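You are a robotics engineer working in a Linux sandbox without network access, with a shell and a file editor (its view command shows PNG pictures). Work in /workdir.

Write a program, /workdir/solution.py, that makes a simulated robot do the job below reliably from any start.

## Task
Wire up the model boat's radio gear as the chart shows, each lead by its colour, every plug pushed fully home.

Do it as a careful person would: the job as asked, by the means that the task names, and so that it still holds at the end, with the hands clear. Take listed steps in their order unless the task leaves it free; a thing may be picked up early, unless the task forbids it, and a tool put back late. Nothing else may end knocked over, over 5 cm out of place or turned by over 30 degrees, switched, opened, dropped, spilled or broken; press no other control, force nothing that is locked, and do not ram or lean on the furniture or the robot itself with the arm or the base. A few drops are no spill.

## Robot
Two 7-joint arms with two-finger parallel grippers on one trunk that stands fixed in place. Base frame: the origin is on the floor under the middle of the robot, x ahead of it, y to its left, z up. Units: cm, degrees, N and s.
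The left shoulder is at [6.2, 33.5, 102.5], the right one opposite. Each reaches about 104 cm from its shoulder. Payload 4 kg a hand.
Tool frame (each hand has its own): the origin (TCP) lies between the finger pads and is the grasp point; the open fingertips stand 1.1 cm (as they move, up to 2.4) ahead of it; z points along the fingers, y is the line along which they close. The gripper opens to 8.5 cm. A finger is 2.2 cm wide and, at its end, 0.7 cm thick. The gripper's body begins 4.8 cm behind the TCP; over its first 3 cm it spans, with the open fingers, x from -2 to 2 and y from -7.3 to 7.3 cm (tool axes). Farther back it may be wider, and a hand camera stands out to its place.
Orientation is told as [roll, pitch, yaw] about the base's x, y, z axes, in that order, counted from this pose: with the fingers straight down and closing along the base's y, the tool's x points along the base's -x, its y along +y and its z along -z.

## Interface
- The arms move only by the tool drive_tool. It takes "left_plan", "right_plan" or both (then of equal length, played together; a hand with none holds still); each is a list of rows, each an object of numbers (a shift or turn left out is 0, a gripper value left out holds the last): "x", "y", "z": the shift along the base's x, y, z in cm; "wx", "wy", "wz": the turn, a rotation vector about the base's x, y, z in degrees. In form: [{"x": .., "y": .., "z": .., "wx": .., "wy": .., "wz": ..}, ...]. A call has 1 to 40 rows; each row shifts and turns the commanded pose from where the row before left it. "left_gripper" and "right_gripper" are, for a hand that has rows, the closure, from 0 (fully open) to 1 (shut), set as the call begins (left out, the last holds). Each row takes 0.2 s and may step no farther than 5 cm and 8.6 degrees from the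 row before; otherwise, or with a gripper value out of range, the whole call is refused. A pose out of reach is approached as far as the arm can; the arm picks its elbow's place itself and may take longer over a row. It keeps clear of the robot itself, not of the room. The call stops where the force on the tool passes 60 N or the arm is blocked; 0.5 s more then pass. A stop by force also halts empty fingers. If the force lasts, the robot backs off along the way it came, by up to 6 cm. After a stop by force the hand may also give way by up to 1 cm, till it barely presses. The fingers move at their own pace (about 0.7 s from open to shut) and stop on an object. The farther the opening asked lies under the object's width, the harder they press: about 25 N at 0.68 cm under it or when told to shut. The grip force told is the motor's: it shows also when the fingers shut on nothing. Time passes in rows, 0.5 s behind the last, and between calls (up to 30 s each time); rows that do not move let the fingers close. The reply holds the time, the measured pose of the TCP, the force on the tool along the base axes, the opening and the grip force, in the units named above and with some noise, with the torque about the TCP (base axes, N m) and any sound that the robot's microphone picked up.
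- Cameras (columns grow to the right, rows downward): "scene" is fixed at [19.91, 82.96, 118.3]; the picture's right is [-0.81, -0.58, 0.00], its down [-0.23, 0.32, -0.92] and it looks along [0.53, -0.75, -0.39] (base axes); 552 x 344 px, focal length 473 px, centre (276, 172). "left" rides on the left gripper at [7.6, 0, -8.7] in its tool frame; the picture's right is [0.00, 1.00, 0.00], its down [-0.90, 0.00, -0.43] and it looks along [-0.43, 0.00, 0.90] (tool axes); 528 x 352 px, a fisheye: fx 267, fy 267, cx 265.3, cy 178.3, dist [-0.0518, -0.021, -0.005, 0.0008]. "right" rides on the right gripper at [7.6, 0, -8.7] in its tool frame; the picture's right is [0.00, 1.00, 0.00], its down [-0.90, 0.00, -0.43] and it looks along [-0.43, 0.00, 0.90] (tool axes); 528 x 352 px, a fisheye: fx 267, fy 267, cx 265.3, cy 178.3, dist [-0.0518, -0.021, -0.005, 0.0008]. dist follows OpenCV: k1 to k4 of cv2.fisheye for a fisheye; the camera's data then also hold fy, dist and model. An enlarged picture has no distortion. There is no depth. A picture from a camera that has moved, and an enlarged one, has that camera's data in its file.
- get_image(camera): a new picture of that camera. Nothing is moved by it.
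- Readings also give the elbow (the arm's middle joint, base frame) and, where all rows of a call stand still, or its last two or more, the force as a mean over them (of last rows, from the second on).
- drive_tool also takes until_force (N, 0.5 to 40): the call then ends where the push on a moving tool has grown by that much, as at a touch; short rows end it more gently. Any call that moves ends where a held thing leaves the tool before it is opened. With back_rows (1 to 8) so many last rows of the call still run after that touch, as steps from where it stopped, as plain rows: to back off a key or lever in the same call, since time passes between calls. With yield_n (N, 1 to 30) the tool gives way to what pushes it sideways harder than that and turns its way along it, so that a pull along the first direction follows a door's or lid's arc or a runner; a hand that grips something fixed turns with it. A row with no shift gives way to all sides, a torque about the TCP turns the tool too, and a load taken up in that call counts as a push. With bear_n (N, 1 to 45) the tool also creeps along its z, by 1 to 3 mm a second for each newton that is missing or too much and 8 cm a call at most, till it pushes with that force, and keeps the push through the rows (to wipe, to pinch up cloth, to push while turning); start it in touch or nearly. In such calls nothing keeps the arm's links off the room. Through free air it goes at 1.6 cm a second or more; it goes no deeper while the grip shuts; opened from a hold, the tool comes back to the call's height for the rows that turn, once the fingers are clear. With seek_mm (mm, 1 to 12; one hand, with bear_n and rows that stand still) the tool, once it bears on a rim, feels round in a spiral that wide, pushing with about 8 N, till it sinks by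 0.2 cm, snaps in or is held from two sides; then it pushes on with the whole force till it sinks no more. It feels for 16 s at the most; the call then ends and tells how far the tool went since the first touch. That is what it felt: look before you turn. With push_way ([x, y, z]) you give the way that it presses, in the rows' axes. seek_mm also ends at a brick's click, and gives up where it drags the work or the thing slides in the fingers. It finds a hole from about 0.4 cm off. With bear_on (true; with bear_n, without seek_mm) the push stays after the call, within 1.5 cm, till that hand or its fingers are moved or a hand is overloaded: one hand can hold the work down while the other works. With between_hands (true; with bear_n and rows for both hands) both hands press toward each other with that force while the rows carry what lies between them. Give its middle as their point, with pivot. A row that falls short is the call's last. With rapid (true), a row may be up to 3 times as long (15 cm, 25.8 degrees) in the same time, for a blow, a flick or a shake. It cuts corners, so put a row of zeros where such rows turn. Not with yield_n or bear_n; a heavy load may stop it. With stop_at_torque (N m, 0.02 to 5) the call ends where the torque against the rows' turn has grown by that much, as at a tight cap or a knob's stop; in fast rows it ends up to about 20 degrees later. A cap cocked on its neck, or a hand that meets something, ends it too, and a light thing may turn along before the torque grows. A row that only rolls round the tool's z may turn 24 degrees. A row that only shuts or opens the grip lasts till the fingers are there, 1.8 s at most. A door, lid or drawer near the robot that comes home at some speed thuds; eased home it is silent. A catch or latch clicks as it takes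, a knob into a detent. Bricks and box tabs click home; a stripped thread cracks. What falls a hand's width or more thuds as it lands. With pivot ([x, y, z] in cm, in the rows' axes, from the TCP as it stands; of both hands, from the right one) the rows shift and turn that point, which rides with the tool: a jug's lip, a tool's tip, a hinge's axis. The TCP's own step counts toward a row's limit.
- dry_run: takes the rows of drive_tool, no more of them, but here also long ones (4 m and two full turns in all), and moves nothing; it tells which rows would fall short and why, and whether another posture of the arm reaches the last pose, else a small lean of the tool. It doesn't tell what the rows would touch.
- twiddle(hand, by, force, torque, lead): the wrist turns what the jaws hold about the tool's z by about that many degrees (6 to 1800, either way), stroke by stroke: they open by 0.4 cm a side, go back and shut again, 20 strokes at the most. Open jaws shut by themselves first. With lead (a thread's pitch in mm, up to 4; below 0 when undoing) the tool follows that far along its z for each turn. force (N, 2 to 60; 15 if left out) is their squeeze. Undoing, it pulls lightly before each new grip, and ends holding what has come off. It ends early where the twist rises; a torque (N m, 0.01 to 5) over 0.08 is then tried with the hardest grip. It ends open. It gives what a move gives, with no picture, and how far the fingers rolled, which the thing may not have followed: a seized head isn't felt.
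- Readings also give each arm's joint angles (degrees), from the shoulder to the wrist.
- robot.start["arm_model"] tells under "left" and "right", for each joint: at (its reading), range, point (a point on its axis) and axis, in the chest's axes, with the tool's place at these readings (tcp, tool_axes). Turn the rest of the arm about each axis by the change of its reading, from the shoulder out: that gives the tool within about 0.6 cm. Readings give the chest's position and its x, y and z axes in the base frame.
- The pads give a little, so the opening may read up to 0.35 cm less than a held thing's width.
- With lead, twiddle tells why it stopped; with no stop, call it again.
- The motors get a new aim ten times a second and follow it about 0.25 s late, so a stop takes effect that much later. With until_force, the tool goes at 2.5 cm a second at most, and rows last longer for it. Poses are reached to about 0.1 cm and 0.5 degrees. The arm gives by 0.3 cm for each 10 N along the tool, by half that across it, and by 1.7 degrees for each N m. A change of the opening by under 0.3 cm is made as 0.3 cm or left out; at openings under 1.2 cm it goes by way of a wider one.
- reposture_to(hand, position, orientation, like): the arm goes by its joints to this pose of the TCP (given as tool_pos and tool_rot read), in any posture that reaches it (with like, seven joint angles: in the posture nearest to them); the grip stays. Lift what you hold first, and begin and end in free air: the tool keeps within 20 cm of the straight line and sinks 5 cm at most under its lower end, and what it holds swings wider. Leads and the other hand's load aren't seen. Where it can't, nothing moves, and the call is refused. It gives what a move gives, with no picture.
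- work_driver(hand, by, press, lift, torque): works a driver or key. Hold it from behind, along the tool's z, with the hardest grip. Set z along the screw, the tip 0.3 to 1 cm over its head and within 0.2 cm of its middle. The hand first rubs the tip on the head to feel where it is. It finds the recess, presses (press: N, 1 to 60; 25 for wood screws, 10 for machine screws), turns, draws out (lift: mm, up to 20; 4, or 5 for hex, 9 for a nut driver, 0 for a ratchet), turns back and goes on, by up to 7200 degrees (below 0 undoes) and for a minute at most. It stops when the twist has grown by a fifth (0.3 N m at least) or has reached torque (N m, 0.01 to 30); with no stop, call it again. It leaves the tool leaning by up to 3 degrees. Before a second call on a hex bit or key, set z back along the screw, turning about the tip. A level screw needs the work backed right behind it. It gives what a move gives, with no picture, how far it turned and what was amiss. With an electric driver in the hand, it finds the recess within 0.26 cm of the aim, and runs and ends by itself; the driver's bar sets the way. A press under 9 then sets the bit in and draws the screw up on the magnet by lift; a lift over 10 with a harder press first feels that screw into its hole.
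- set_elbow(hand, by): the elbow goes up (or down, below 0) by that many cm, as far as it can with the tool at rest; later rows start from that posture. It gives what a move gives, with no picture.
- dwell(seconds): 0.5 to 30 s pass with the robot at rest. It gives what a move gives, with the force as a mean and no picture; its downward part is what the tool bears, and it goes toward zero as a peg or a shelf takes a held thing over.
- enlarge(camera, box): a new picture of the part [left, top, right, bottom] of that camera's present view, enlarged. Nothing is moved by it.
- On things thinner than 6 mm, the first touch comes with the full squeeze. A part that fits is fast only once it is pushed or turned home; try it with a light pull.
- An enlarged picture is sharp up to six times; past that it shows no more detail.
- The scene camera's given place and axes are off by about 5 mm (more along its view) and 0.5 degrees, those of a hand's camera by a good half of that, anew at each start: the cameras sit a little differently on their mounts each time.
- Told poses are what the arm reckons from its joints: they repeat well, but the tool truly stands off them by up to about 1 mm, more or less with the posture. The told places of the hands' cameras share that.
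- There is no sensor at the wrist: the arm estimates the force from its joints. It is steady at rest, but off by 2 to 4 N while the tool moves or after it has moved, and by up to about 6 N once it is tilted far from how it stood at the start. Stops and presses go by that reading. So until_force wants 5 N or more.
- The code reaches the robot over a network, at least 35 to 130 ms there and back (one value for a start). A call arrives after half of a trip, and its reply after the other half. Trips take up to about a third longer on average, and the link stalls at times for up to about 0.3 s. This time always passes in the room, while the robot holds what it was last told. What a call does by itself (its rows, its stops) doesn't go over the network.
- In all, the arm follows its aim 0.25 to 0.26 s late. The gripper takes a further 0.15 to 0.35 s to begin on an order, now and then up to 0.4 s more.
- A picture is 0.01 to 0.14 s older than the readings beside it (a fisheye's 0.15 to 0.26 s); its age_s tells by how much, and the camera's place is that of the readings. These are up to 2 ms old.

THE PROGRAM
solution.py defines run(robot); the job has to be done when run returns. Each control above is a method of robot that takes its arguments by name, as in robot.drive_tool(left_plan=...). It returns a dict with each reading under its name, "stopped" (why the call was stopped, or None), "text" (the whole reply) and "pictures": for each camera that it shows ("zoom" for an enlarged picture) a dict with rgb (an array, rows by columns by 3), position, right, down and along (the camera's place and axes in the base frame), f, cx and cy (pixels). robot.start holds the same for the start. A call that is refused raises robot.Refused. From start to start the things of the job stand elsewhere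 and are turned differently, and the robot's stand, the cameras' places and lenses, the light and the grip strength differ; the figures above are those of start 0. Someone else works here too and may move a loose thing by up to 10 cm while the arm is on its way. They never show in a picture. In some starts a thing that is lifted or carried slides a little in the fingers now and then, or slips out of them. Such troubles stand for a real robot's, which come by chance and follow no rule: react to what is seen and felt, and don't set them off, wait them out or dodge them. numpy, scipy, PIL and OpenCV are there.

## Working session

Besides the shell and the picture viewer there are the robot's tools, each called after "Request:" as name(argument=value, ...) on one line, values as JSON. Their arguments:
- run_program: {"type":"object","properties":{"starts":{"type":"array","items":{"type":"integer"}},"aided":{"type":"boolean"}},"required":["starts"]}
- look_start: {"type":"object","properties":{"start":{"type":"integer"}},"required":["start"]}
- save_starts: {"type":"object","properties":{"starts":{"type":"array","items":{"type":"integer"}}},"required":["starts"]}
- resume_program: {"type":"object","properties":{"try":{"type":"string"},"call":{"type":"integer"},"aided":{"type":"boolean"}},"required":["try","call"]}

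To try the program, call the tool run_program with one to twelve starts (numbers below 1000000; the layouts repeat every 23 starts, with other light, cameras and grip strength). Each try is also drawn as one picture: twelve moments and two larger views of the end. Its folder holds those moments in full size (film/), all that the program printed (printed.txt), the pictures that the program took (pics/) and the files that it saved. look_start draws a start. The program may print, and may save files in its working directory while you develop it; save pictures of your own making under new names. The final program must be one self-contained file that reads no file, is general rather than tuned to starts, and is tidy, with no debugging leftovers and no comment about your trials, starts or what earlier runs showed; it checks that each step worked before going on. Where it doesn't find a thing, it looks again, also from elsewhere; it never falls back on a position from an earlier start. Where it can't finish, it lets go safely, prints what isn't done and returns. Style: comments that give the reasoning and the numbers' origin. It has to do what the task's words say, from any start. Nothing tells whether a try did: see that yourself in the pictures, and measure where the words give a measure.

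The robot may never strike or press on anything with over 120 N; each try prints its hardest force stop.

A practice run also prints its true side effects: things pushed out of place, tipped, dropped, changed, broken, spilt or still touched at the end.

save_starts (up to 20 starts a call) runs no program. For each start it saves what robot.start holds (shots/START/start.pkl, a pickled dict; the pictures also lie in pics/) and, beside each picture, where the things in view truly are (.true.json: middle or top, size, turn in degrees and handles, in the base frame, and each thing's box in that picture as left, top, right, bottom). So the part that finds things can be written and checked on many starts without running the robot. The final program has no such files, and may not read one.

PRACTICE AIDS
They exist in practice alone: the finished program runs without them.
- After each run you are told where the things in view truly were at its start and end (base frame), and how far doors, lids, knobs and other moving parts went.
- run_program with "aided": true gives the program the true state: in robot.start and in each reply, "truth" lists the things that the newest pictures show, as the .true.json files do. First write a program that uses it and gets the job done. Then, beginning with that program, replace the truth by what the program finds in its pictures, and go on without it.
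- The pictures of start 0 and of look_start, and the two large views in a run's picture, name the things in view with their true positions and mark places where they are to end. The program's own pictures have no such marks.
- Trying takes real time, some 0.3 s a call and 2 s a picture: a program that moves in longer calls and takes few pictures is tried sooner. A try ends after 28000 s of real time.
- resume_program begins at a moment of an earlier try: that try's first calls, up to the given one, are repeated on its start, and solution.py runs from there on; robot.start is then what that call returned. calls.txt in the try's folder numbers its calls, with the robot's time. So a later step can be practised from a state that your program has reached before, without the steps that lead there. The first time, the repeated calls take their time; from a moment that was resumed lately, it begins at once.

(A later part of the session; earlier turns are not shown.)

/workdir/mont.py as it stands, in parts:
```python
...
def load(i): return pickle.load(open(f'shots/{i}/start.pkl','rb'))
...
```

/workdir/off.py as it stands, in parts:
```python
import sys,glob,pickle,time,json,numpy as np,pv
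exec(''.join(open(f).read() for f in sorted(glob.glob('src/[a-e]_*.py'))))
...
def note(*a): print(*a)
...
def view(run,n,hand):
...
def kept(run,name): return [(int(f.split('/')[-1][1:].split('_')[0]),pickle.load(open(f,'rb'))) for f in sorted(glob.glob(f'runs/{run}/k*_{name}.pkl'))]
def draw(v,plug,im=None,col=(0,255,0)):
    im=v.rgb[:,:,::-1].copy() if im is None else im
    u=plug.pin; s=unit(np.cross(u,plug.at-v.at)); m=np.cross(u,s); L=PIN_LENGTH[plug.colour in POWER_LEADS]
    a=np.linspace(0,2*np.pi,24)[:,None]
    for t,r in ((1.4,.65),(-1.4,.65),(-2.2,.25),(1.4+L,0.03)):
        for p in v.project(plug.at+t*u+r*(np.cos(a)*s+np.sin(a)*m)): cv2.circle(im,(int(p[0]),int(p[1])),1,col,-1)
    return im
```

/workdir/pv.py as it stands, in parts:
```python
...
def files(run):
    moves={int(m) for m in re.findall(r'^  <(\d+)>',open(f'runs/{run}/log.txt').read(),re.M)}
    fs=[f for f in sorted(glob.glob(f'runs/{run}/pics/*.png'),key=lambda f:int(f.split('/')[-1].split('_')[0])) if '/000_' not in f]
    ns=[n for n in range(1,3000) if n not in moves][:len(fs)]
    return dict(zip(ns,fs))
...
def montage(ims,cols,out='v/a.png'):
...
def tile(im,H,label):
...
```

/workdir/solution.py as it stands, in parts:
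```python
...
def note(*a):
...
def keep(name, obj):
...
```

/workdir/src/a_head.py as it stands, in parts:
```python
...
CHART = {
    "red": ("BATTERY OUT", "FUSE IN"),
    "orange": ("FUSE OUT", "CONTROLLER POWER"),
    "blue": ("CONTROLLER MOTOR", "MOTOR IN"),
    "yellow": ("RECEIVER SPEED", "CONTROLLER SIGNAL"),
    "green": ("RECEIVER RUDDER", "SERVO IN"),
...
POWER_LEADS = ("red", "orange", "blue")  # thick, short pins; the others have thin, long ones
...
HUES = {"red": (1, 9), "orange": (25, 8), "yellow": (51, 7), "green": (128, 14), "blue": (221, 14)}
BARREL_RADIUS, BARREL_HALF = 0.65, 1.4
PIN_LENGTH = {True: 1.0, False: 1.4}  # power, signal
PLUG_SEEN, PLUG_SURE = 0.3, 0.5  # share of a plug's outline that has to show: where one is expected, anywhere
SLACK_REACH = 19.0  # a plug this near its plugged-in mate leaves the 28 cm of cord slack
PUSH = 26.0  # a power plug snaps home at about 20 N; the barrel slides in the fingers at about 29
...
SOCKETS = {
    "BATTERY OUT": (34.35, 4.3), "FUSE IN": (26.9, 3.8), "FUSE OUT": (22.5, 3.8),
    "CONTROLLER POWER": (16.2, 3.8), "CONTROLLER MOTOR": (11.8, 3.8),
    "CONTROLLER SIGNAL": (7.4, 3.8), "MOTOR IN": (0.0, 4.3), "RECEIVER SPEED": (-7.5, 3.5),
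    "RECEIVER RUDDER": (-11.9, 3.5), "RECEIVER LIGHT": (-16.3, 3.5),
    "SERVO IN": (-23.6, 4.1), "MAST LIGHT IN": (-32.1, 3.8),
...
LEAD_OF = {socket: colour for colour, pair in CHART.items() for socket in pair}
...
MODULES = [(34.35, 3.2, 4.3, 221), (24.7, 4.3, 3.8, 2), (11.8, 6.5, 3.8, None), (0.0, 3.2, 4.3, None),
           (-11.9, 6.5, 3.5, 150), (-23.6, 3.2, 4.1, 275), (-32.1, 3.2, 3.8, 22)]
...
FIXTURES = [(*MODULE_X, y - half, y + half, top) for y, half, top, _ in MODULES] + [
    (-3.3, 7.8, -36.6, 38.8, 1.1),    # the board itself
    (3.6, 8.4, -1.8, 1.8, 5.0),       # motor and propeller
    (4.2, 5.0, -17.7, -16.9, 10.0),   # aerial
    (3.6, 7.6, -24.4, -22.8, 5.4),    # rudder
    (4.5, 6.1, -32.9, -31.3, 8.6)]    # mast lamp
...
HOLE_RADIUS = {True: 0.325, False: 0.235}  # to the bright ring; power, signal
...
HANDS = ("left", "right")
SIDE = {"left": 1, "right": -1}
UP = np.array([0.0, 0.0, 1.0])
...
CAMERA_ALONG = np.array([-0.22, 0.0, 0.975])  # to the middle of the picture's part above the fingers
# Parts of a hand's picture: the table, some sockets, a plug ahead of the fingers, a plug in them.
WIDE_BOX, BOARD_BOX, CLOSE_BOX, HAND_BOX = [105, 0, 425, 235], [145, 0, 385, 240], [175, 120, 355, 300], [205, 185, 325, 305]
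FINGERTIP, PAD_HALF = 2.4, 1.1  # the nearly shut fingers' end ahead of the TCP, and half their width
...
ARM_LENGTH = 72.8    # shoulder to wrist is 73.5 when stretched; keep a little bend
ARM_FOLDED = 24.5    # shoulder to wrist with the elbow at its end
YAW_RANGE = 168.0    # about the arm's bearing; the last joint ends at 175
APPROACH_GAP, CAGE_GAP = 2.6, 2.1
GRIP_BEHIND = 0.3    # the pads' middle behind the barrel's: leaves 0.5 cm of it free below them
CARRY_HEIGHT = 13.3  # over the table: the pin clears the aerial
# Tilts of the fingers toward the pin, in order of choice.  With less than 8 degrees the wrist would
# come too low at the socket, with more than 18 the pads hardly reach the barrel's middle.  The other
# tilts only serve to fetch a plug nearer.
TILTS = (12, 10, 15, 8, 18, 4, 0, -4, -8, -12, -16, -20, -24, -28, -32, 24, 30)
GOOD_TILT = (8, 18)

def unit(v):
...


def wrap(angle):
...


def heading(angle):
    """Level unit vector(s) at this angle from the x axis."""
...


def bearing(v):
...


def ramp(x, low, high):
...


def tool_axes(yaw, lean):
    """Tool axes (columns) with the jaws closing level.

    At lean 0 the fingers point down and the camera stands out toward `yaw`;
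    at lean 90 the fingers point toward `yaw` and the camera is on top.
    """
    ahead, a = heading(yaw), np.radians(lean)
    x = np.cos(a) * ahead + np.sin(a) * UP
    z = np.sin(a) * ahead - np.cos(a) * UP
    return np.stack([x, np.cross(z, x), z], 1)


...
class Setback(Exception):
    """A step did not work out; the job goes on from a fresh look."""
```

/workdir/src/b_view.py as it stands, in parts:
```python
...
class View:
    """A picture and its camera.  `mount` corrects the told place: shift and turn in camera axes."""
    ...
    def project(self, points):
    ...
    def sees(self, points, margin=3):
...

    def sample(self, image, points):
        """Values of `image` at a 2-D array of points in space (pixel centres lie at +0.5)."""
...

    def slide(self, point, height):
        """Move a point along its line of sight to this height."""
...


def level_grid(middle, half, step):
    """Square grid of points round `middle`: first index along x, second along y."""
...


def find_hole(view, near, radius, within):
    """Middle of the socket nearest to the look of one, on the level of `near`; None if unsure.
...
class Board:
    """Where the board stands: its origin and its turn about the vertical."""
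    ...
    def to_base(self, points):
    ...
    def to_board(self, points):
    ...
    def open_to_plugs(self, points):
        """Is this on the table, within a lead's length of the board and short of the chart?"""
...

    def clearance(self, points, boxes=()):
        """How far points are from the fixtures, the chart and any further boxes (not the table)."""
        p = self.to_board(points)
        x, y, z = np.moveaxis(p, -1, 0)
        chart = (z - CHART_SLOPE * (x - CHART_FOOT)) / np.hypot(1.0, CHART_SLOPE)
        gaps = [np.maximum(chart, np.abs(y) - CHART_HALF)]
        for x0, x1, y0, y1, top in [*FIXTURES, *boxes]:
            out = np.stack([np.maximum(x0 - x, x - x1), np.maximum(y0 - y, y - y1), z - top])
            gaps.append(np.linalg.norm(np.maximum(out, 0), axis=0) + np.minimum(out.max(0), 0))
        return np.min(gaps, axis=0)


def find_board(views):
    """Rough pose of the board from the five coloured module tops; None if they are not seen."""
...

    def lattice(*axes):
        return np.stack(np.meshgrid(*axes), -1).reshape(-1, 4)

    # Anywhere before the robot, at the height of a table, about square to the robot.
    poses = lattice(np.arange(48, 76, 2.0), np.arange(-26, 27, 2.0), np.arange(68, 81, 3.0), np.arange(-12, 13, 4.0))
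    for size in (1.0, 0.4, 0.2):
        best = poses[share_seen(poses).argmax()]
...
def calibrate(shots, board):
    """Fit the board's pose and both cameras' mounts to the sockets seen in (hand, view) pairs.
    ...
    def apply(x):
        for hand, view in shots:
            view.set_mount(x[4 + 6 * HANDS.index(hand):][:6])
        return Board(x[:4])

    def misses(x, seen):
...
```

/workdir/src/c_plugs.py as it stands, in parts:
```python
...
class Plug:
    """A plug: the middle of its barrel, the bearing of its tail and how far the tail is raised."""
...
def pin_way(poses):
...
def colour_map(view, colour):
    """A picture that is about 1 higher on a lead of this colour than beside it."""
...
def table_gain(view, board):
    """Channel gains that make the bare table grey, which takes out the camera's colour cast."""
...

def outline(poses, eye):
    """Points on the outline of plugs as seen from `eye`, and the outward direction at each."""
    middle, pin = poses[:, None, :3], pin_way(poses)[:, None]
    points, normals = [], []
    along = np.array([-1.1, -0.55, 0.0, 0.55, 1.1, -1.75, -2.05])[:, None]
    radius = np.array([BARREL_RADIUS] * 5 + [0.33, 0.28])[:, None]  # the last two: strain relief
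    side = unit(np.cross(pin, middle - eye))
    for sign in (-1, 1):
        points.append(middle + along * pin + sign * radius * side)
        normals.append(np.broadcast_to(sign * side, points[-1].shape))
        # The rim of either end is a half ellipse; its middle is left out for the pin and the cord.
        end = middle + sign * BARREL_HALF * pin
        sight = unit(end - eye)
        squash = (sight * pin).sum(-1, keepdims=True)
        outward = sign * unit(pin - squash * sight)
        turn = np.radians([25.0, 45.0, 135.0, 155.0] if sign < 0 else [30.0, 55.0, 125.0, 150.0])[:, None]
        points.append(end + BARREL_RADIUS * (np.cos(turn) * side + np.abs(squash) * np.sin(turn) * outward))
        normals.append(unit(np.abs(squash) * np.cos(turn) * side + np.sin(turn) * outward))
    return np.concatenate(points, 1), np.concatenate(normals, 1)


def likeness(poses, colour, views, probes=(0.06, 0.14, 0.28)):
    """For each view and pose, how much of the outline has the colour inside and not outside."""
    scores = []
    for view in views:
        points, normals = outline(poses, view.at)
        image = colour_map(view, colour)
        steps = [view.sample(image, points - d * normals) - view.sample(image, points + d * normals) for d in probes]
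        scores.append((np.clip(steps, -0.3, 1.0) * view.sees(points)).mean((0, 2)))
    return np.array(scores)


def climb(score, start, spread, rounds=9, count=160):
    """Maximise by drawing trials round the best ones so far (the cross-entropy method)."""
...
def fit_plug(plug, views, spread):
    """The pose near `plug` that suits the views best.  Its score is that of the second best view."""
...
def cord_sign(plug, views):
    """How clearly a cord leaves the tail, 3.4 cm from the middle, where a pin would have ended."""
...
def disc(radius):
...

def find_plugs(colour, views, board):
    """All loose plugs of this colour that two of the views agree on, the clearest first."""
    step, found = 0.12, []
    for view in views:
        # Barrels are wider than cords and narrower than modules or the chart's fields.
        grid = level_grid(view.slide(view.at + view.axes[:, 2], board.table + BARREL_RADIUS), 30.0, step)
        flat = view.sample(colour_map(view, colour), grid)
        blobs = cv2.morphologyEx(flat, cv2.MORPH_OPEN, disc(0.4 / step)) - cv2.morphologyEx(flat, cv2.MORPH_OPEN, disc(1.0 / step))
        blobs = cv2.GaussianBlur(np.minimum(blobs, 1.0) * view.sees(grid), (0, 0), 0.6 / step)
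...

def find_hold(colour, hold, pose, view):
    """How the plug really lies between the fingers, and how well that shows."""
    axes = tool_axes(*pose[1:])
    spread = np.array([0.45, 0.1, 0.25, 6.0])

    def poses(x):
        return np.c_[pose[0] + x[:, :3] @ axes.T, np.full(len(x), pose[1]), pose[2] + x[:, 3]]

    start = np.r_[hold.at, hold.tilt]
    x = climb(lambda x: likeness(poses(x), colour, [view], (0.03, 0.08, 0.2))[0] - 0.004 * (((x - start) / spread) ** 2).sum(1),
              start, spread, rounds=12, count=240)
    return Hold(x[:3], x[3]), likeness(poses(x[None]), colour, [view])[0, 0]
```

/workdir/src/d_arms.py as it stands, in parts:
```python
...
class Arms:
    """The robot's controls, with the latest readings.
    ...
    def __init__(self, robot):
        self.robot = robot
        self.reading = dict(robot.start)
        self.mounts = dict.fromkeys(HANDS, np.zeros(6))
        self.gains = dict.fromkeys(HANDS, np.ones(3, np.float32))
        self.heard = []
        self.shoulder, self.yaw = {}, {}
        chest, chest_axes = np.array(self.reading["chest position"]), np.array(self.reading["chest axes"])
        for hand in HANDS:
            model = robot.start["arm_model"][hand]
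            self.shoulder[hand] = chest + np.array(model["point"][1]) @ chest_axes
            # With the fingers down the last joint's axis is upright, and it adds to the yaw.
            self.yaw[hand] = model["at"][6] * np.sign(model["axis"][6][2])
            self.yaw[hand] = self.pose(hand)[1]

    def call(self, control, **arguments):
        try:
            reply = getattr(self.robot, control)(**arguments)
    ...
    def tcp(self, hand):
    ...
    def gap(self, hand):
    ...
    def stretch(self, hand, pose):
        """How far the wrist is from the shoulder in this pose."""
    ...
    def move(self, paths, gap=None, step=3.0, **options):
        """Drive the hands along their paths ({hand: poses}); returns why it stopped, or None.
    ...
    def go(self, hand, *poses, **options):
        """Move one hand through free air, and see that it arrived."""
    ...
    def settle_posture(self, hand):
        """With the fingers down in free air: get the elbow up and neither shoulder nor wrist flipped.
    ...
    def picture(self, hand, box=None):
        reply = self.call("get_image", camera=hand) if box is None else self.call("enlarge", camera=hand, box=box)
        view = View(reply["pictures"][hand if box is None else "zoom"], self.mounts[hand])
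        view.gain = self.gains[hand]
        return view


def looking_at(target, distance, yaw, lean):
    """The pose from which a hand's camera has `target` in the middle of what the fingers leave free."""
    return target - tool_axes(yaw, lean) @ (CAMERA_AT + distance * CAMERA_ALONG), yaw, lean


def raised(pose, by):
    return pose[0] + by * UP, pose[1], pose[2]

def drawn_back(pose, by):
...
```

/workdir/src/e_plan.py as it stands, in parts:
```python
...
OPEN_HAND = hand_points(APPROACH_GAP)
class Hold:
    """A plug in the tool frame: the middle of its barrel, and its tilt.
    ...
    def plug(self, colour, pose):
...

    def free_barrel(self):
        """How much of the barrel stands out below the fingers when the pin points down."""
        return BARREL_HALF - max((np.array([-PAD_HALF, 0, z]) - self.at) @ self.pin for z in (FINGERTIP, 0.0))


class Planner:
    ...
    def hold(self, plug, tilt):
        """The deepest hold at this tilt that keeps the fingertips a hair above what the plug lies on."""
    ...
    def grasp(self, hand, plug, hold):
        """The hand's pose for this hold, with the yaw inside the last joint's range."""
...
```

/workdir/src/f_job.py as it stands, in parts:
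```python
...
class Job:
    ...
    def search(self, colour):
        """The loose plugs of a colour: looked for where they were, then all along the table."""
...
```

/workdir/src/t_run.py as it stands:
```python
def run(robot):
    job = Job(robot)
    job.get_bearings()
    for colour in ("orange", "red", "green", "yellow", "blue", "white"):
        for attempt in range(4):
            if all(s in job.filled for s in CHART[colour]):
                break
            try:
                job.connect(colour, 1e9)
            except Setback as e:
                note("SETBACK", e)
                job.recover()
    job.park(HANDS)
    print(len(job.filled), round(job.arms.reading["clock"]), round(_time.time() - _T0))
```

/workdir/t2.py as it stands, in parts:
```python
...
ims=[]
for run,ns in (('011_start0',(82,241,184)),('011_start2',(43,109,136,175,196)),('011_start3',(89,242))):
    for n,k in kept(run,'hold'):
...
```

View /workdir/v/a.png

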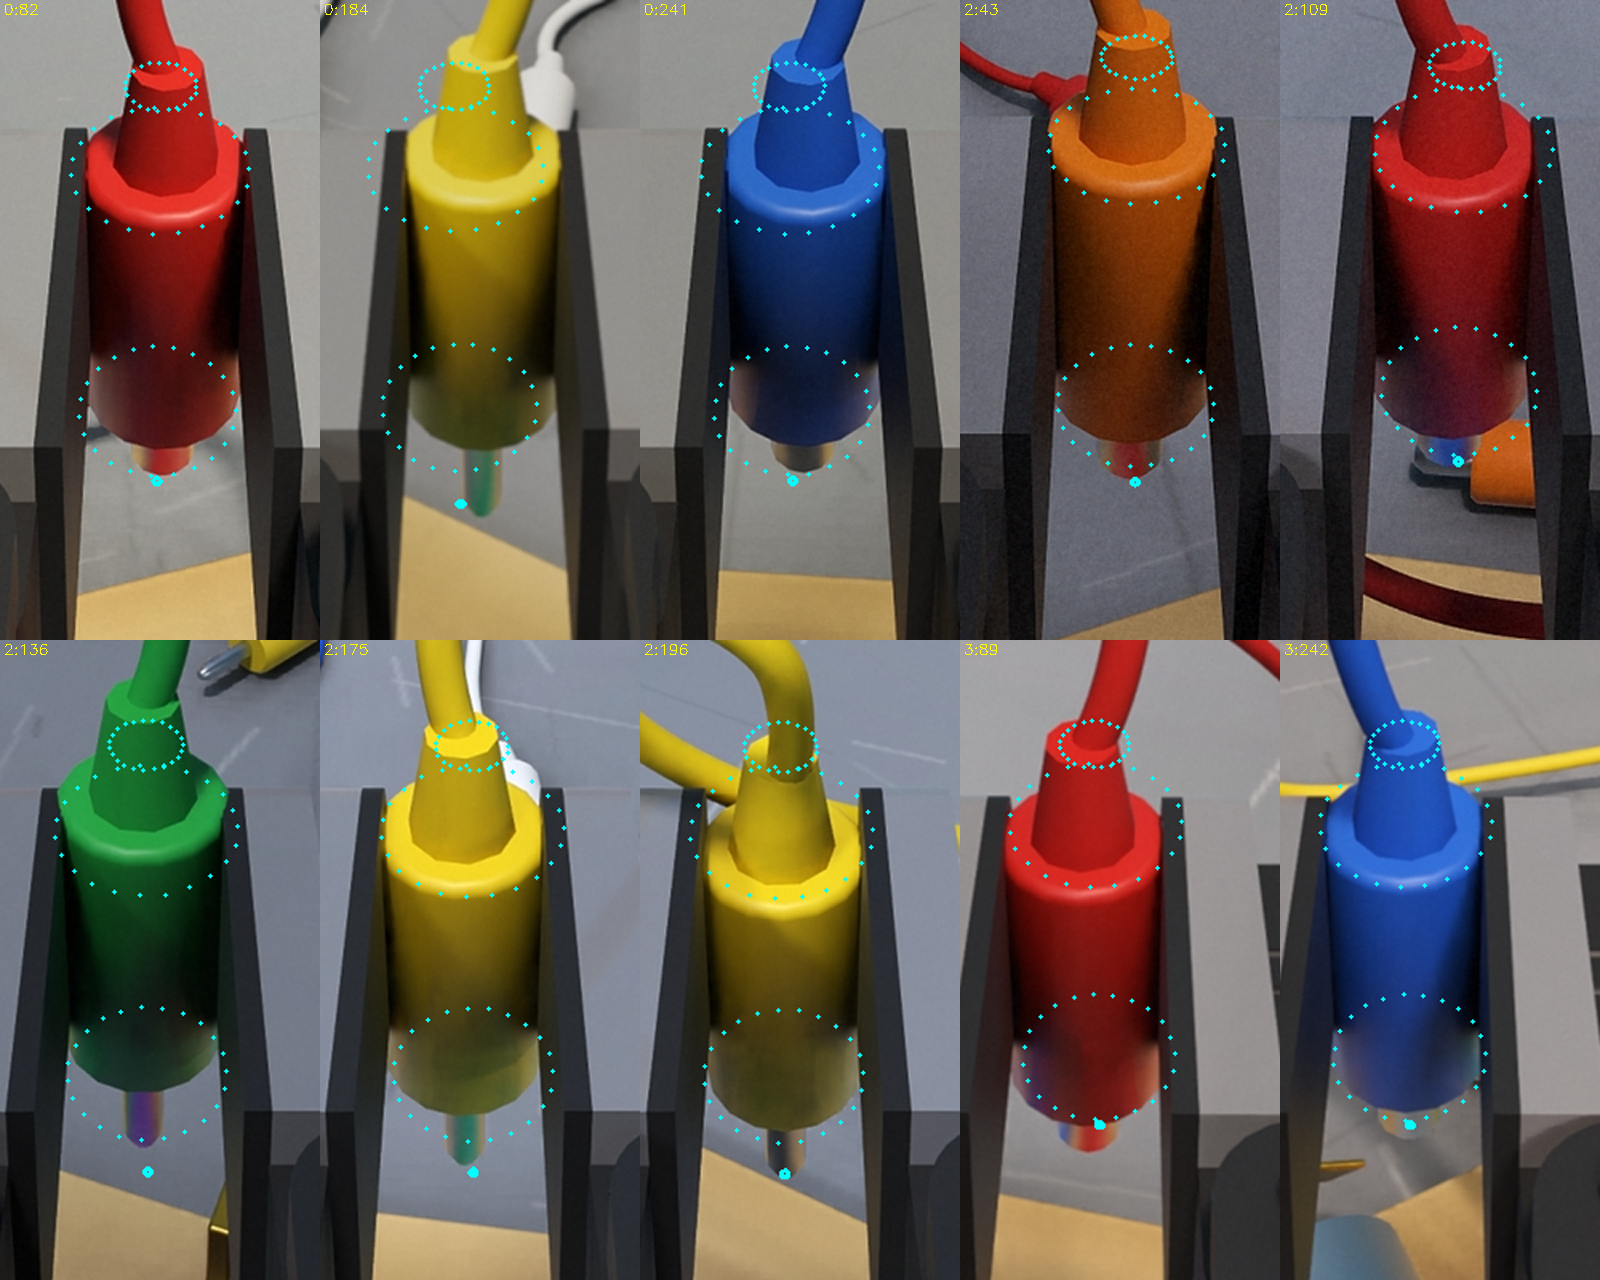

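```bash
cd /workdir && cat > t3.py <<'E'
from off import *
import re
ims=[]
for run,n,hand,c,pose in (('011_start3',39,'left','orange',[80.7,36.64,74.65,324,0]),('011_start0',71,'left','red',None),('011_start0',161,'right','yellow',None),('011_start2',125,'right','green',None)):
    L=open(f'runs/{run}/log.txt').read()
    if pose is None:
        o=[l for l in L.splitlines() if 'option' in l and int(l[1:l.index(']')])<n and hand in l][-2:]
        o=min(o,key=lambda l:float(l.split()[2])); pose=[float(x) for x in re.search(r'\[([-\d\. ]+)\] -?\d+ clutter',o).group(1).split()]; pose[2]=74.65; pose[4]=0
    F=pv.files(run); n=max(k for k in F if k<=n)
    v=view(run,n,hand); p=fit_plug(Plug(c,pose),[v],[.5,.5,0,6,0]); print(n,p.pose,p.score, np.degrees(np.arccos(unit(p.at-v.at)@p.pin)))
    s=heading(p.yaw+90); t=np.arange(-3,3.2,0.01); w=np.arange(-1,1,0.01)
    im=v.sample(v.rgb,p.at+t[None,:,None]*p.pin+w[:,None,None]*s)[:,:,::-1].copy()
    im=cv2.resize(im,None,fx=2,fy=2)
    for x in np.arange(-3,3.2,0.2):
        X=int(round((x+3)*200)); cv2.line(im,(X,190),(X,210 if round(x*5)%5 else 230),(0,255,255),1)
    for y in (-.65,.65): cv2.line(im,(0,int((y+1)*200)),(1240,int((y+1)*200)),(255,255,0),1)
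    ims.append(im)
pv.montage([cv2.resize(i,None,fx=.7,fy=.7,interpolation=cv2.INTER_AREA) for i in ims],2)
E
python3 t3.py; python3 -c "
import json;print([t for t in json.load(open('/workdir/shots/0/pics/000_scene.true.json'))['things'] if 'plug' in t['name']][::4])"
```

```text
39 [ 80.74  36.69  74.65 324.35  -0.  ] 0.9182572960853577 67.78384621721432
71 [76.11 31.59 74.65  9.49  0.  ] 0.9385939836502075 60.46145506124046
161 [79.94 -1.97 74.65 26.58 -0.  ] 0.8759147524833679 75.41643427097874
125 [ 73.09 -30.92  74.65 354.39   0.  ] 0.813408613204956 53.42965775663752
[{'name': 'red plug', 'centre': [75.3, 37.2, 74.6], 'size': [1.3, 1.3, 4.6], 'yaw': -81.0, 'tilt': 90, 'foot_top_z': [74.0, 75.3], 'box': [155, 244, 177, 255]}, {'name': 'blue plug', 'centre': [76.0, 26.9, 74.6], 'size': [1.3, 1.3, 4.6], 'yaw': -75.0, 'tilt': 90, 'foot_top_z': [73.9, 75.3], 'box': [194, 219, 216, 228]}, {'name': 'green plug', 'centre': [73.2, -16.1, 74.6], 'size': [1.3, 1.3, 5.0], 'yaw': -75.0, 'tilt': 90, 'foot_top_z': [74.0, 75.3], 'box': [321, 154, 340, 161]}]
```

View /workdir/v/a.png

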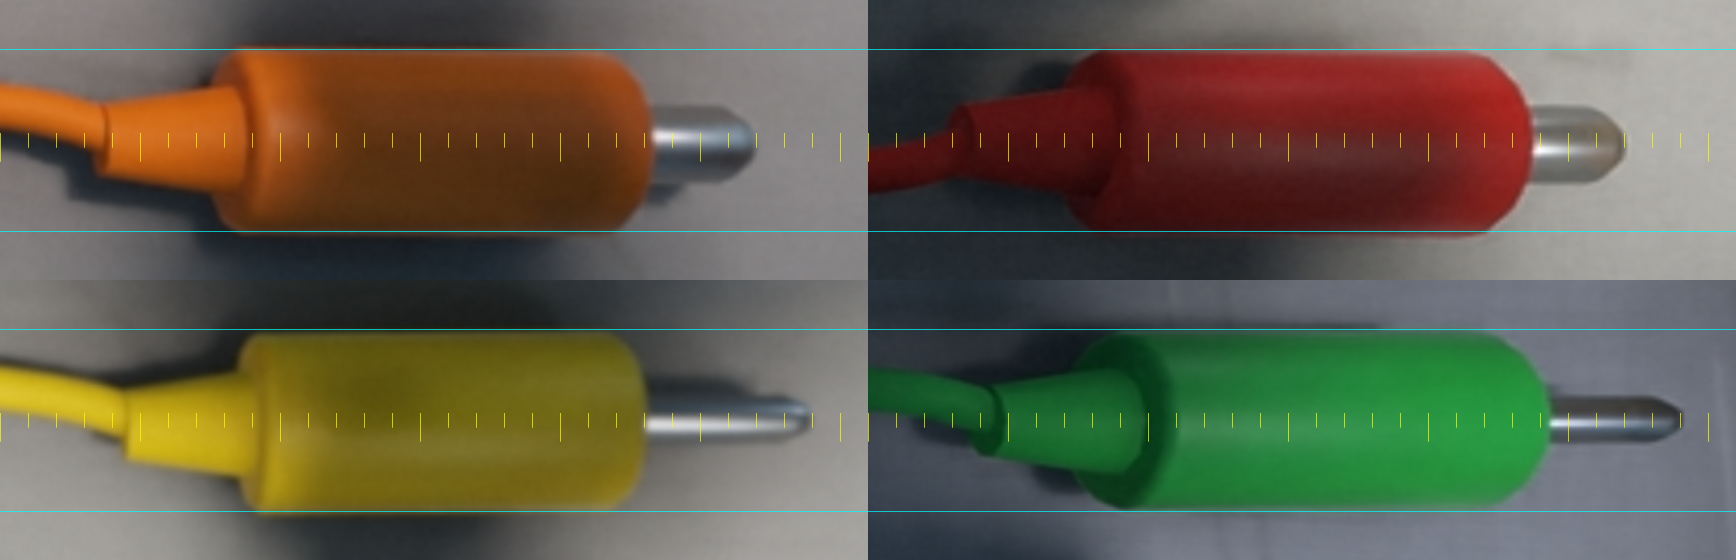

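```bash
cd /workdir && python3 - <<'E'
s=open('src/a_head.py').read()
s=s.replace('''BARREL_RADIUS, BARREL_HALF = 0.65, 1.4
PIN_LENGTH = {True: 1.0, False: 1.4}  # power, signal
''','''# A plug, measured in close pictures: a barrel, with a strain relief behind it and a pin before it.
BARREL_RADIUS, BARREL_HALF, RELIEF_END = 0.65, 1.3, 2.3
PIN_LENGTH, PIN_RADIUS = {True: 1.0, False: 1.4}, {True: 0.27, False: 0.17}  # power, signal
''').replace("GRIP_BEHIND = 0.3 ","GRIP_BEHIND = 0.35")
open('src/a_head.py','w').write(s)
s=open('src/c_plugs.py').read()
a=s.index('def outline('); b=s.index('def likeness(')
s=s[:a]+'''# A plug's outline.  Flanks: place along the axis, radius.  Rims: place, radius, and angles round
# the half of the rim that shows, without its middle, which the pin or the cord hides.
FLANKS = [(t, 0.64) for t in (-1.0, -0.5, 0.0, 0.5, 1.0)] + [(-1.7, 0.33), (-2.1, 0.28)]
RIMS = [(BARREL_HALF, 0.63, (30, 55, 125, 150)), (-BARREL_HALF, 0.6, (20, 40, 140, 160))]


def outline(poses, eye, flanks=FLANKS, rims=RIMS):
    """Points on the outline of plugs as seen from `eye`, and the outward direction at each."""
    middle, pin = poses[:, None, :3], pin_way(poses)[:, None]
    side = unit(np.cross(pin, middle - eye))
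    along, radius = np.array(flanks).T[..., None]
    points = [middle + along * pin + sign * radius * side for sign in (-1, 1)]
    normals = [np.broadcast_to(sign * side, points[0].shape) for sign in (-1, 1)]
    for along, radius, angles in rims:
        end = middle + along * pin
        sight = unit(end - eye)
        squash = (sight * pin).sum(-1, keepdims=True)
        outward = np.sign(along) * unit(pin - squash * sight)
        turn = np.radians(angles)[:, None]
        points.append(end + radius * (np.cos(turn) * side + np.abs(squash) * np.sin(turn) * outward))
        normals.append(unit(np.abs(squash) * np.cos(turn) * side + np.sin(turn) * outward))
    return np.concatenate(points, 1), np.concatenate(normals, 1)


'''+s[b:]
a=s.index('def find_hold(')
s=s[:a]+'''def find_hold(colour, hold, pose, view):
    """How the plug really lies between the fingers, and the share of its outline that bears it out.

    The glossy barrel and the pin mirror what is round them, so any change of colour counts as an edge.
    One camera cannot tell how deep the plug is in the fingers; that is taken from the grasp.
    """
    power = colour in POWER_LEADS
    tip, radius = BARREL_HALF + PIN_LENGTH[power], PIN_RADIUS[power]
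    flanks = [(-2.2, 0.26), (-1.9, 0.3), (tip - 0.3, radius)]
    rims = [(BARREL_HALF, 0.63, (25, 40, 55, 70, 110, 125, 140, 155)), (-BARREL_HALF, 0.6, (20, 35, 145, 160)),
            (-RELIEF_END, 0.25, (15, 165)), (tip - 0.27, radius, (30, 50, 130, 150)), (tip - 0.03, 0.45 * radius, (60, 80, 100, 120))]
    image = np.log(cv2.GaussianBlur(view.rgb.astype(np.float32), (0, 0), 1.2) + 15.0)
    axes, grip = tool_axes(*pose[1:]), hold.at - GRIP_BEHIND * hold.pin

    def in_tool(x):
        """x: slide along the plug, shift across the jaws, depth, tilt (about the pads' middle)."""
        tilt = np.radians(x[:, 3:])
        pin = np.c_[-np.cos(tilt), 0 * tilt, np.sin(tilt)]
        return grip + (GRIP_BEHIND + x[:, :1]) * pin + np.c_[0 * tilt, x[:, 1:3]]

    def shown(x, probes):
        poses = np.c_[pose[0] + in_tool(x) @ axes.T, np.full(len(x), pose[1]), pose[2] + x[:, 3]]
        points, normals = outline(poses, view.at, flanks, rims)
        steps = [np.linalg.norm(view.sample(image, points - d * normals) - view.sample(image, points + d * normals), axis=-1) for d in probes]
        return 0.6 * np.tanh(np.array(steps) / 0.35).mean((0, 2)) + 0.4 * likeness(poses, colour, [view], probes)[0]

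    def score(x, probes=(0.025, 0.06)):
        return shown(x, probes) - 0.004 * (((x - [0, 0, 0, hold.tilt]) / [0.6, 0.2, 0.05, 15]) ** 2).sum(1)

    lattice = np.stack(np.meshgrid(np.arange(-1.2, 1.21, 0.08), np.arange(-0.24, 0.25, 0.08), 0.0,
                                   hold.tilt + np.arange(-30, 31, 3.0)), -1).reshape(-1, 4)
    x = climb(score, lattice[score(lattice, (0.07,)).argmax()], [0.08, 0.04, 0.03, 3.0])
    return Hold(in_tool(x[None])[0], x[3]), shown(x[None], (0.06,))[0]
'''
open('src/c_plugs.py','w').write(s)
s=open('off.py').read()
s=s.replace("((1.4,.65),(-1.4,.65),(-2.2,.25),(1.4+L,0.03))","((1.3,.63),(-1.3,.6),(-2.3,.25),(1.3+L-.03,0.1))")
open('off.py','w').write(s)
E
cat > t2.py <<'E'
from off import *
ims=[]
for run in sys.argv[1:]:
    for n,k in kept(run,'hold'):
        v=view(run,n,k['hand']); h=Hold(k['at'],k['tilt']); t=time.time()
        s,sc=find_hold(k['colour'],h,k['pose'],v)
        print(run,n,k['colour'],f"{sc:.2f}",s.at-h.at,round(s.tilt-h.tilt,1),round(time.time()-t,2))
        ims.append(pv.tile(draw(v,s.plug(k['colour'],k['pose']),col=(255,255,0))[0:400,174:354],400,f'{run[-1]}:{n}'))
pv.montage(ims,8)
E
python3 t2.py 011_start0 011_start2 011_start3
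```

```text
011_start0 43 orange 0.84 [ 0.08  0.14 -0.01] -1.7 0.1
011_start0 82 red 0.84 [ 0.15  0.06 -0.01] -0.3 0.1
011_start0 101 red 0.86 [ 0.22  0.12 -0.09] -9.3 0.1
011_start0 184 yellow 0.85 [ 0.14  0.19 -0.03] -3.5 0.1
011_start0 205 yellow 0.76 [ 0.5   0.05 -0.19] 10.5 0.09
011_start0 241 blue 0.82 [ 0.23  0.13 -0.06] -0.8 0.1
011_start0 269 blue 0.80 [ 0.51  0.04 -0.07] -0.7 0.12
011_start2 43 orange 0.85 [ 0.2  -0.03 -0.05] -2.0 0.11
011_start2 82 red 0.78 [-0.06 -0.06 -0.02] -2.9 0.11
011_start2 109 red 0.83 [ 0.11 -0.08 -0.03] -2.8 0.11
011_start2 136 green 0.73 [ 0.39 -0.03 -0.1 ] 4.0 0.1
011_start2 175 yellow 0.86 [ 0.1  -0.08  0.03] -0.3 0.11
011_start2 196 yellow 0.84 [-0.02 -0.    0.02] -0.2 0.11
011_start3 43 orange 0.86 [ 0.08 -0.   -0.21] -24.4 0.12
011_start3 63 orange 0.94 [ 0.14 -0.05 -0.06] -21.1 0.12
011_start3 89 red 0.84 [-0.07 -0.1  -0.03] -4.6 0.12
011_start3 109 red 0.88 [ 0.11 -0.04 -0.1 ] -14.5 0.11
011_start3 129 green 0.86 [ 0.03 -0.11 -0.08] -15.4 0.11
011_start3 176 yellow 0.88 [ 0.01 -0.1  -0.04] -12.9 0.11
011_start3 215 blue 0.76 [-0.91 -0.02  0.08] -4.8 0.1
011_start3 242 blue 0.74 [ 0.05 -0.01 -0.04] -3.1 0.12
```

View /workdir/v/a.png

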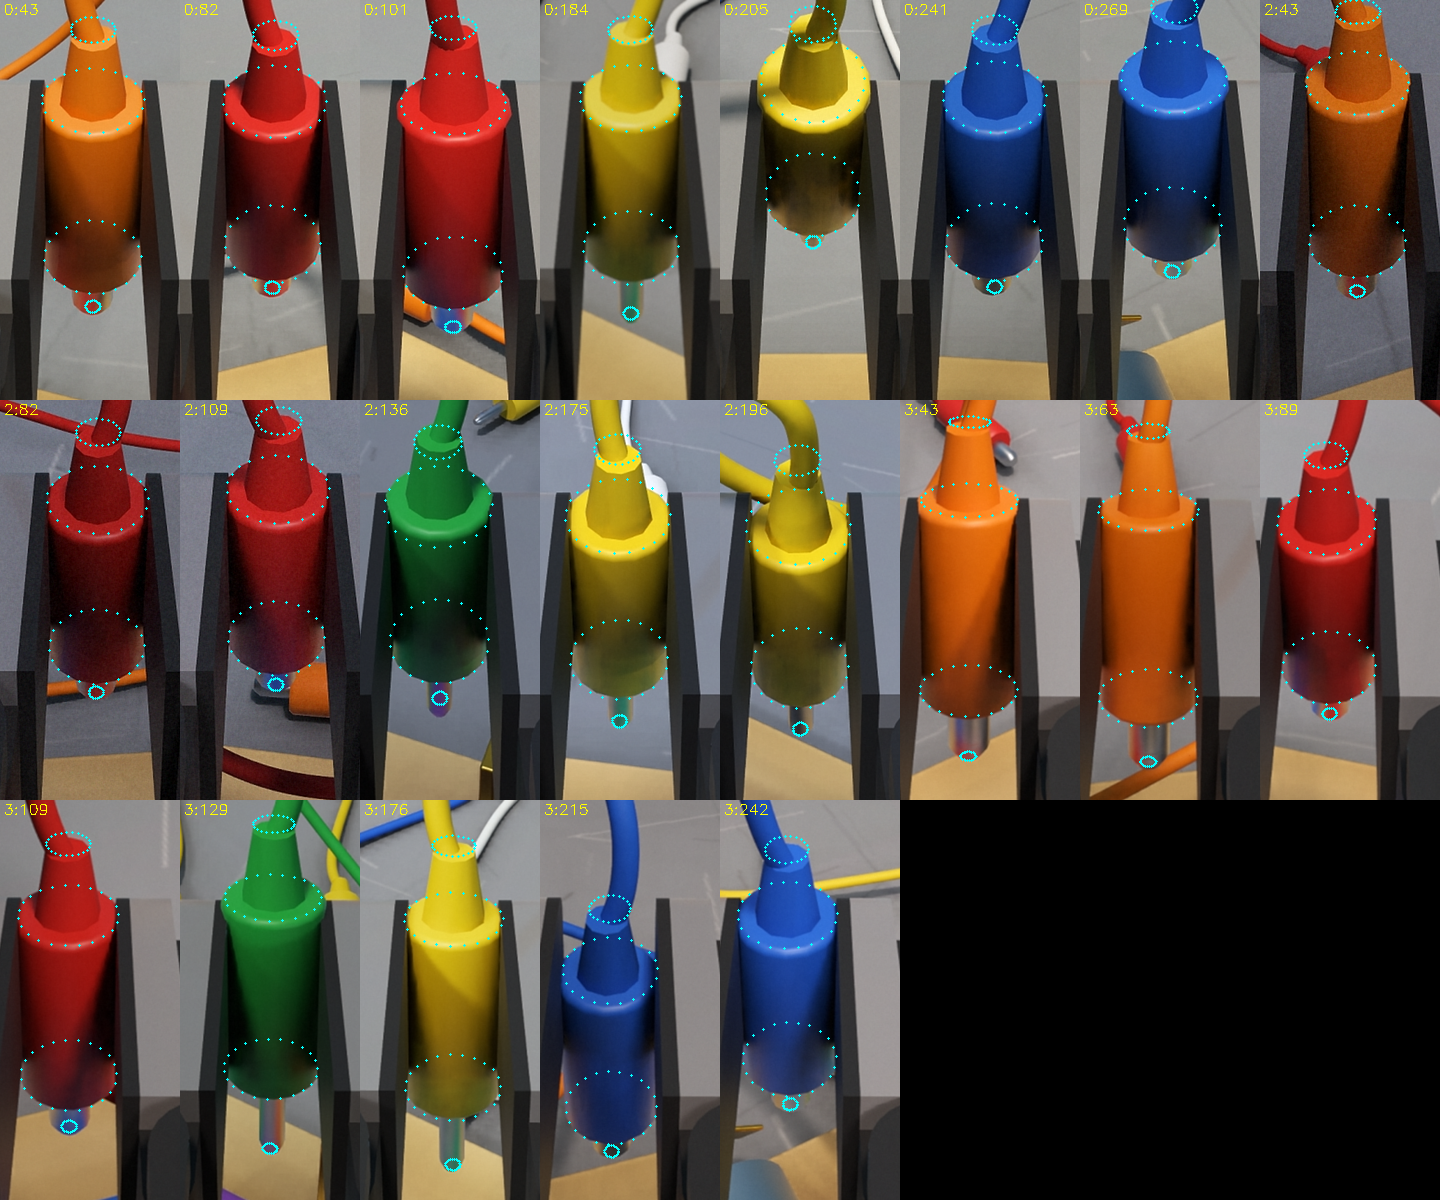

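```bash
cd /workdir && python3 - <<'E'
s=open('src/c_plugs.py').read()
a=s.index('def find_plugs(')
s=s[:a]+'''def find_plugs(colour, views, board, spot, half):
    """All plugs of this colour within `half` of `spot` that two of the views agree on, the clearest first."""
    step, found = 0.12, []
    grid = level_grid(np.r_[spot[:2], board.table + BARREL_RADIUS], half + 3.0, step)
    for view in views:
        # Barrels are wider than cords and narrower than modules or the chart's fields.
        flat = view.sample(colour_map(view, colour), grid)
        blobs = cv2.morphologyEx(flat, cv2.MORPH_OPEN, disc(0.4 / step)) - cv2.morphologyEx(flat, cv2.MORPH_OPEN, disc(1.0 / step))
        blobs = cv2.GaussianBlur(np.minimum(blobs, 1.0) * view.sees(grid), (0, 0), 0.6 / step)
        peaks = (blobs == cv2.dilate(blobs, disc(1.2 / step))) & (blobs > 0.25) & board.open_to_plugs(grid)
        for peak in grid[peaks][np.argsort(-blobs[peaks])][:10]:
            seeing = [v for v in views if v.sees(peak, 8)]
            if len(seeing) < 2 or any(np.linalg.norm(view.slide(p.at, peak[2]) - peak) < 1.3 for p in found):
                continue
            # One view gives the line of sight; the others tell how high on it the plug is.
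            places = np.array([view.slide(peak, board.table + h) for h in np.arange(BARREL_RADIUS, 9.0, 0.55)])
            poses = np.array([[*at, yaw, pitch] for at in places[board.clearance(places) > 0.2]
                              for yaw in range(0, 360, 15) for pitch in (0, 35, 70)])
            if not len(poses):
                continue
            rough = likeness(poses, colour, seeing, (0.35,)).mean(0)
            if rough.max() < PLUG_SEEN:
                continue
            ends = [fit_plug(Plug(colour, pose), seeing, [0.3, 0.3, 0.4, 10, 12])
                    for pose in (poses[rough.argmax()], poses[rough.argmax()] * [1, 1, 1, 1, -1] + [0, 0, 0, 180, 0])]
            for end in ends:
                end.score *= 0.6 + 0.4 * cord_sign(end, seeing)
            plug = max(ends, key=lambda p: p.score)
            if (plug.score > PLUG_SEEN and plug.at[2] > board.table and board.open_to_plugs(plug.at)
                    and board.clearance(plug.at) > 0.3 and all(np.linalg.norm(plug.at - p.at) > 1.1 for p in found)):
                found.append(plug)
    return sorted(found, key=lambda p: -p.score)


def streak_map(view, colour, spot):
    """Like colour_map, from 0 to 1, but only for what is under 2 cm wide at the distance of `spot`."""
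    width = int(2.0 * view.focal[0] / ((spot - view.at) @ view.axes[:, 2])) | 1
    streaks = cv2.morphologyEx(colour_map(view, colour), cv2.MORPH_TOPHAT, np.ones((width, width), np.uint8))
    return ramp(streaks, 0.4, 1.2) if colour == "white" else streaks


def cord_points(colour, views, spot, half, heights):
    """Places (x, y) round `spot` where all views show this lead at one of these heights."""
    streaks = [cv2.dilate(streak_map(v, colour, spot), disc(2)) for v in views]
    points = [np.full((1, 2), 1e3)]
    for height in heights:
        grid = level_grid(np.r_[spot[:2], height], half, 0.15)
        seen = np.array([v.sees(grid) for v in views])
        shown = np.array([v.sample(s, grid) > 0.5 for v, s in zip(views, streaks)])
        points.append(grid[(shown | ~seen).all(0) & (2 * seen.sum(0) > len(views))][:, :2])
    return np.concatenate(points)


def trace_cord(plug, views, board):
    """Points along the cord from a plug's tail on, as far as it shows (a beam search)."""
    step, bends = 0.6, np.random.default_rng(0).normal(size=(60, 3)) * 0.25
    streaks = [cv2.GaussianBlur(streak_map(v, plug.colour, plug.at), (0, 0), 1.5) for v in views]
    paths, ways = (plug.at - RELIEF_END * plug.pin)[None, None], -plug.pin[None]
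    totals, shown = np.zeros(1), np.ones((1, 1))
    for _ in range(20):
        next_ways = unit(ways[:, None] + bends)
        ends = paths[:, -1:] + step * next_ways
        seen = np.mean([v.sample(s, ends) * v.sees(ends) for v, s in zip(views, streaks)], axis=0)
        buried = (ends[..., 2] < board.table - 0.1) | (board.clearance(ends) < -0.2)
        gains = totals[:, None] + seen - 0.8 * ((next_ways - ways[:, None]) ** 2).sum(-1) - buried
        i, j = np.unravel_index(np.argsort(-gains.ravel())[:80], gains.shape)
        paths, shown = np.concatenate([paths[i], ends[i, j, None]], 1), np.c_[shown[i], seen[i, j]]
        ways, totals = next_ways[i, j], gains[i, j]
    lost = np.flatnonzero(np.convolve(shown[0], np.ones(3) / 3, "valid") < 0.4)
    return paths[0, :lost[0] + 1] if len(lost) else paths[0]


def edge_share(poses, colour, view, probes, with_pin):
    """Like likeness, for one close view.

    The glossy barrel and the pin mirror what is round them, so here any change of colour counts as well.
    """
    tip, radius = BARREL_HALF + PIN_LENGTH[colour in POWER_LEADS], PIN_RADIUS[colour in POWER_LEADS]
    flanks = [(-2.15, 0.26), (-1.85, 0.3)]
    rims = [(BARREL_HALF, 0.63, (25, 40, 55, 70, 110, 125, 140, 155)), (-BARREL_HALF, 0.6, (20, 35, 145, 160)), (-2.22, 0.25, (15, 165))]
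    if with_pin:
        flanks.append((tip - 0.3, radius))
        rims += [(tip - 0.27, radius, (30, 50, 130, 150)), (tip - 0.03, 0.45 * radius, (60, 80, 100, 120))]
    if "log" not in view.maps:
        view.maps["log"] = np.log(cv2.GaussianBlur(view.rgb.astype(np.float32), (0, 0), 1.2) + 15.0)
    points, normals = outline(poses, view.at, flanks, rims)
    steps = [view.sample(view.maps["log"], points - d * normals) - view.sample(view.maps["log"], points + d * normals) for d in probes]
    return 0.6 * np.tanh(np.linalg.norm(steps, axis=-1) / 0.35).mean((0, 2)) + 0.4 * likeness(poses, colour, [view], probes)[0]


def lattice(*axes):
    return np.stack(np.meshgrid(*axes), -1).reshape(-1, len(axes))


def find_hold(colour, hold, pose, view):
    """How the plug really lies between the fingers, and how well that shows.

    One camera cannot tell how deep the plug is in the fingers; that is taken from the grasp.
    """
    axes, grip = tool_axes(*pose[1:]), hold.at - GRIP_BEHIND * hold.pin

    def in_tool(x):
        """x: slide along the plug, place across the jaws, depth, tilt (about the pads' middle)."""
        tilt = np.radians(x[:, 3:])
        pin = np.c_[-np.cos(tilt), 0 * tilt, np.sin(tilt)]
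        return grip * [1, 0, 1] + (GRIP_BEHIND + x[:, :1]) * pin + np.c_[0 * tilt, x[:, 1:3]]

    def shown(x, probes):
        poses = np.c_[pose[0] + in_tool(x) @ axes.T, np.full(len(x), pose[1]), pose[2] + x[:, 3]]
        return edge_share(poses, colour, view, probes, True)

    def score(x, probes=(0.025, 0.06)):
        return shown(x, probes) - 0.004 * (((x - [0, 0, 0, hold.tilt]) / [0.6, 0.2, 0.05, 12]) ** 2).sum(1)

    trials = lattice(np.arange(-1.2, 1.21, 0.08), np.arange(-0.24, 0.25, 0.08), 0.0, hold.tilt + np.arange(-30, 31, 3.0))
    x = climb(score, trials[score(trials, (0.07,)).argmax()], [0.08, 0.04, 0.03, 3.0])
    return Hold(in_tool(x[None])[0], x[3]), shown(x[None], (0.06,))[0]


def find_seat(colour, top, view):
    """How far a plug stands out of the socket at `top`; None if no such plug shows there."""
    away = unit((top - view.at) * [1, 1, 0])
    across = np.cross(UP, away)

    def poses(x):
        """x: height, and shifts across and along the view, which stand for the camera's errors."""
        at = top + (BARREL_HALF + x[:, :1]) * UP + x[:, 1:2] * across + x[:, 2:] * away
        return np.c_[at, np.zeros(len(x)), np.full(len(x), 90.0)]

    def score(x, probes=(0.04, 0.08)):
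        return edge_share(poses(x), colour, view, probes, False) - 0.004 * ((x / [0.8, 0.2, 0.03]) ** 2).sum(1)

    trials = lattice(np.arange(-0.4, 1.5, 0.06), np.arange(-0.3, 0.31, 0.06), 0.0)
    x = climb(score, trials[score(trials, (0.08,)).argmax()], [0.06, 0.04, 0.02], rounds=5)
    note("  seat", colour, x, score(x[None]), likeness(poses(x[None]), colour, [view])[0])  #DBG
    return x[0] if likeness(poses(x[None]), colour, [view])[0, 0] > 0.25 and score(x[None])[0] > 0.45 else None
'''
s=s.replace('''def lattice(*axes):
    return np.stack(np.meshgrid(*axes), -1).reshape(-1, len(axes))


''','')
open('src/c_plugs.py','w').write(s)

s=open('src/b_view.py').read()
s=s.replace('''    def lattice(*axes):
        return np.stack(np.meshgrid(*axes), -1).reshape(-1, 4)

''','')
s=s.replace('''    def clearance(self''','''    def floor(self, point):
        """The height of what is under a point."""
        x, y, z = self.to_board(point)
        return self.table + max([0.0] + [top for x0, x1, y0, y1, top in FIXTURES if x0 < x < x1 and y0 < y < y1 and top < z])

    def clearance(self''')
open('src/b_view.py','w').write(s)

s=open('src/a_head.py').read()
s=s.replace('''def tool_axes(''','''def lattice(*axes):
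    """All combinations of these values, one to a row."""
    return np.stack(np.meshgrid(*axes), -1).reshape(-1, len(axes))


def tool_axes(''')
s=s.replace('''# Parts of a hand's picture: the table, some sockets, a plug ahead of the fingers, a plug in them.
WIDE_BOX, BOARD_BOX, CLOSE_BOX, HAND_BOX = [105, 0, 425, 235], [145, 0, 385, 240], [175, 120, 355, 300], [205, 185, 325, 305]''','''# Parts of a hand's picture: all above the fingers, a plug just ahead of them, a plug in them.
WIDE_BOX, CLOSE_BOX, HAND_BOX = [145, 0, 385, 240], [185, 110, 345, 270], [205, 175, 325, 295]''')
s=s.replace("APPROACH_GAP, CAGE_GAP = 2.6, 2.1","APPROACH_GAP, CAGE_GAP = 2.5, 1.7")
s=s.replace('''TILTS = (12, 10, 15, 8, 18, 4, 0, -4, -8, -12, -16, -20, -24, -28, -32, 24, 30)
GOOD_TILT = (8, 18)''','''TILTS = (12, 15, 10, 18, 0, -4, -8, -12, -16, -20, -24, -28, -32, 24, 30)
GOOD_TILT = (6, 22)''').replace("With less than 8 degrees","With less than 6 degrees").replace("more than 18","more than 22")
s=s.replace("SLACK_REACH = 19.0","SLACK_REACH = 18.0")
open('src/a_head.py','w').write(s)

s=open('src/d_arms.py').read()
s=s.replace('''            self.yaw[hand] = self.pose(hand)[1]

    def call''','''            self.yaw[hand] = self.pose(hand)[1]
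        self.first = {h: (View(robot.start["pictures"][h]), self.tcp(h), self.axes(h)) for h in HANDS}

    def call''')
s=s.replace('''        view.gain = self.gains[hand]
        return view
''','''        view.gain = self.gains[hand]
        return view

    def picture_of(self, hand, spot, half):
        """An enlarged picture that shows about `half` to each side of `spot`."""
        view, at, axes = self.first[hand]
        spot = at + axes @ ((spot - self.tcp(hand)) @ self.axes(hand))  # as if the hand were still there
        size = min(view.focal[0] * np.arctan(half / np.linalg.norm(spot - view.at)), 170)
        middle = np.clip(view.project(spot), size + 1, np.array(view.rgb.shape[1::-1]) - size - 1)
        return self.picture(hand, [int(v) for v in (*(middle - size), *(middle + size))])
''')
open('src/d_arms.py','w').write(s)

s=open('src/e_plan.py').read()
a=s.index('    def free_barrel(')
s=s[:a]+'''    @staticmethod
    def of(plug, pose):
        """The hold that closing the jaws in this pose gives: they centre and align the plug."""
        return Hold((plug.at - pose[0]) @ tool_axes(*pose[1:]) * [1, 0, 1], plug.pitch - pose[2])

    def free_barrel(self):
        """How much of the barrel stands out below the fingers when the pin points down."""
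        return BARREL_HALF - (np.array([-PAD_HALF, 0, FINGERTIP]) - self.at) @ self.pin

    def is_good(self):
        """Fit for plugging in: tilted well, enough barrel in the pads, and the pads clear of the module."""
        return GOOD_TILT[0] <= self.tilt <= GOOD_TILT[1] and 0.2 < self.free_barrel() < 1.1 and self.at[2] < FINGERTIP


class Planner:
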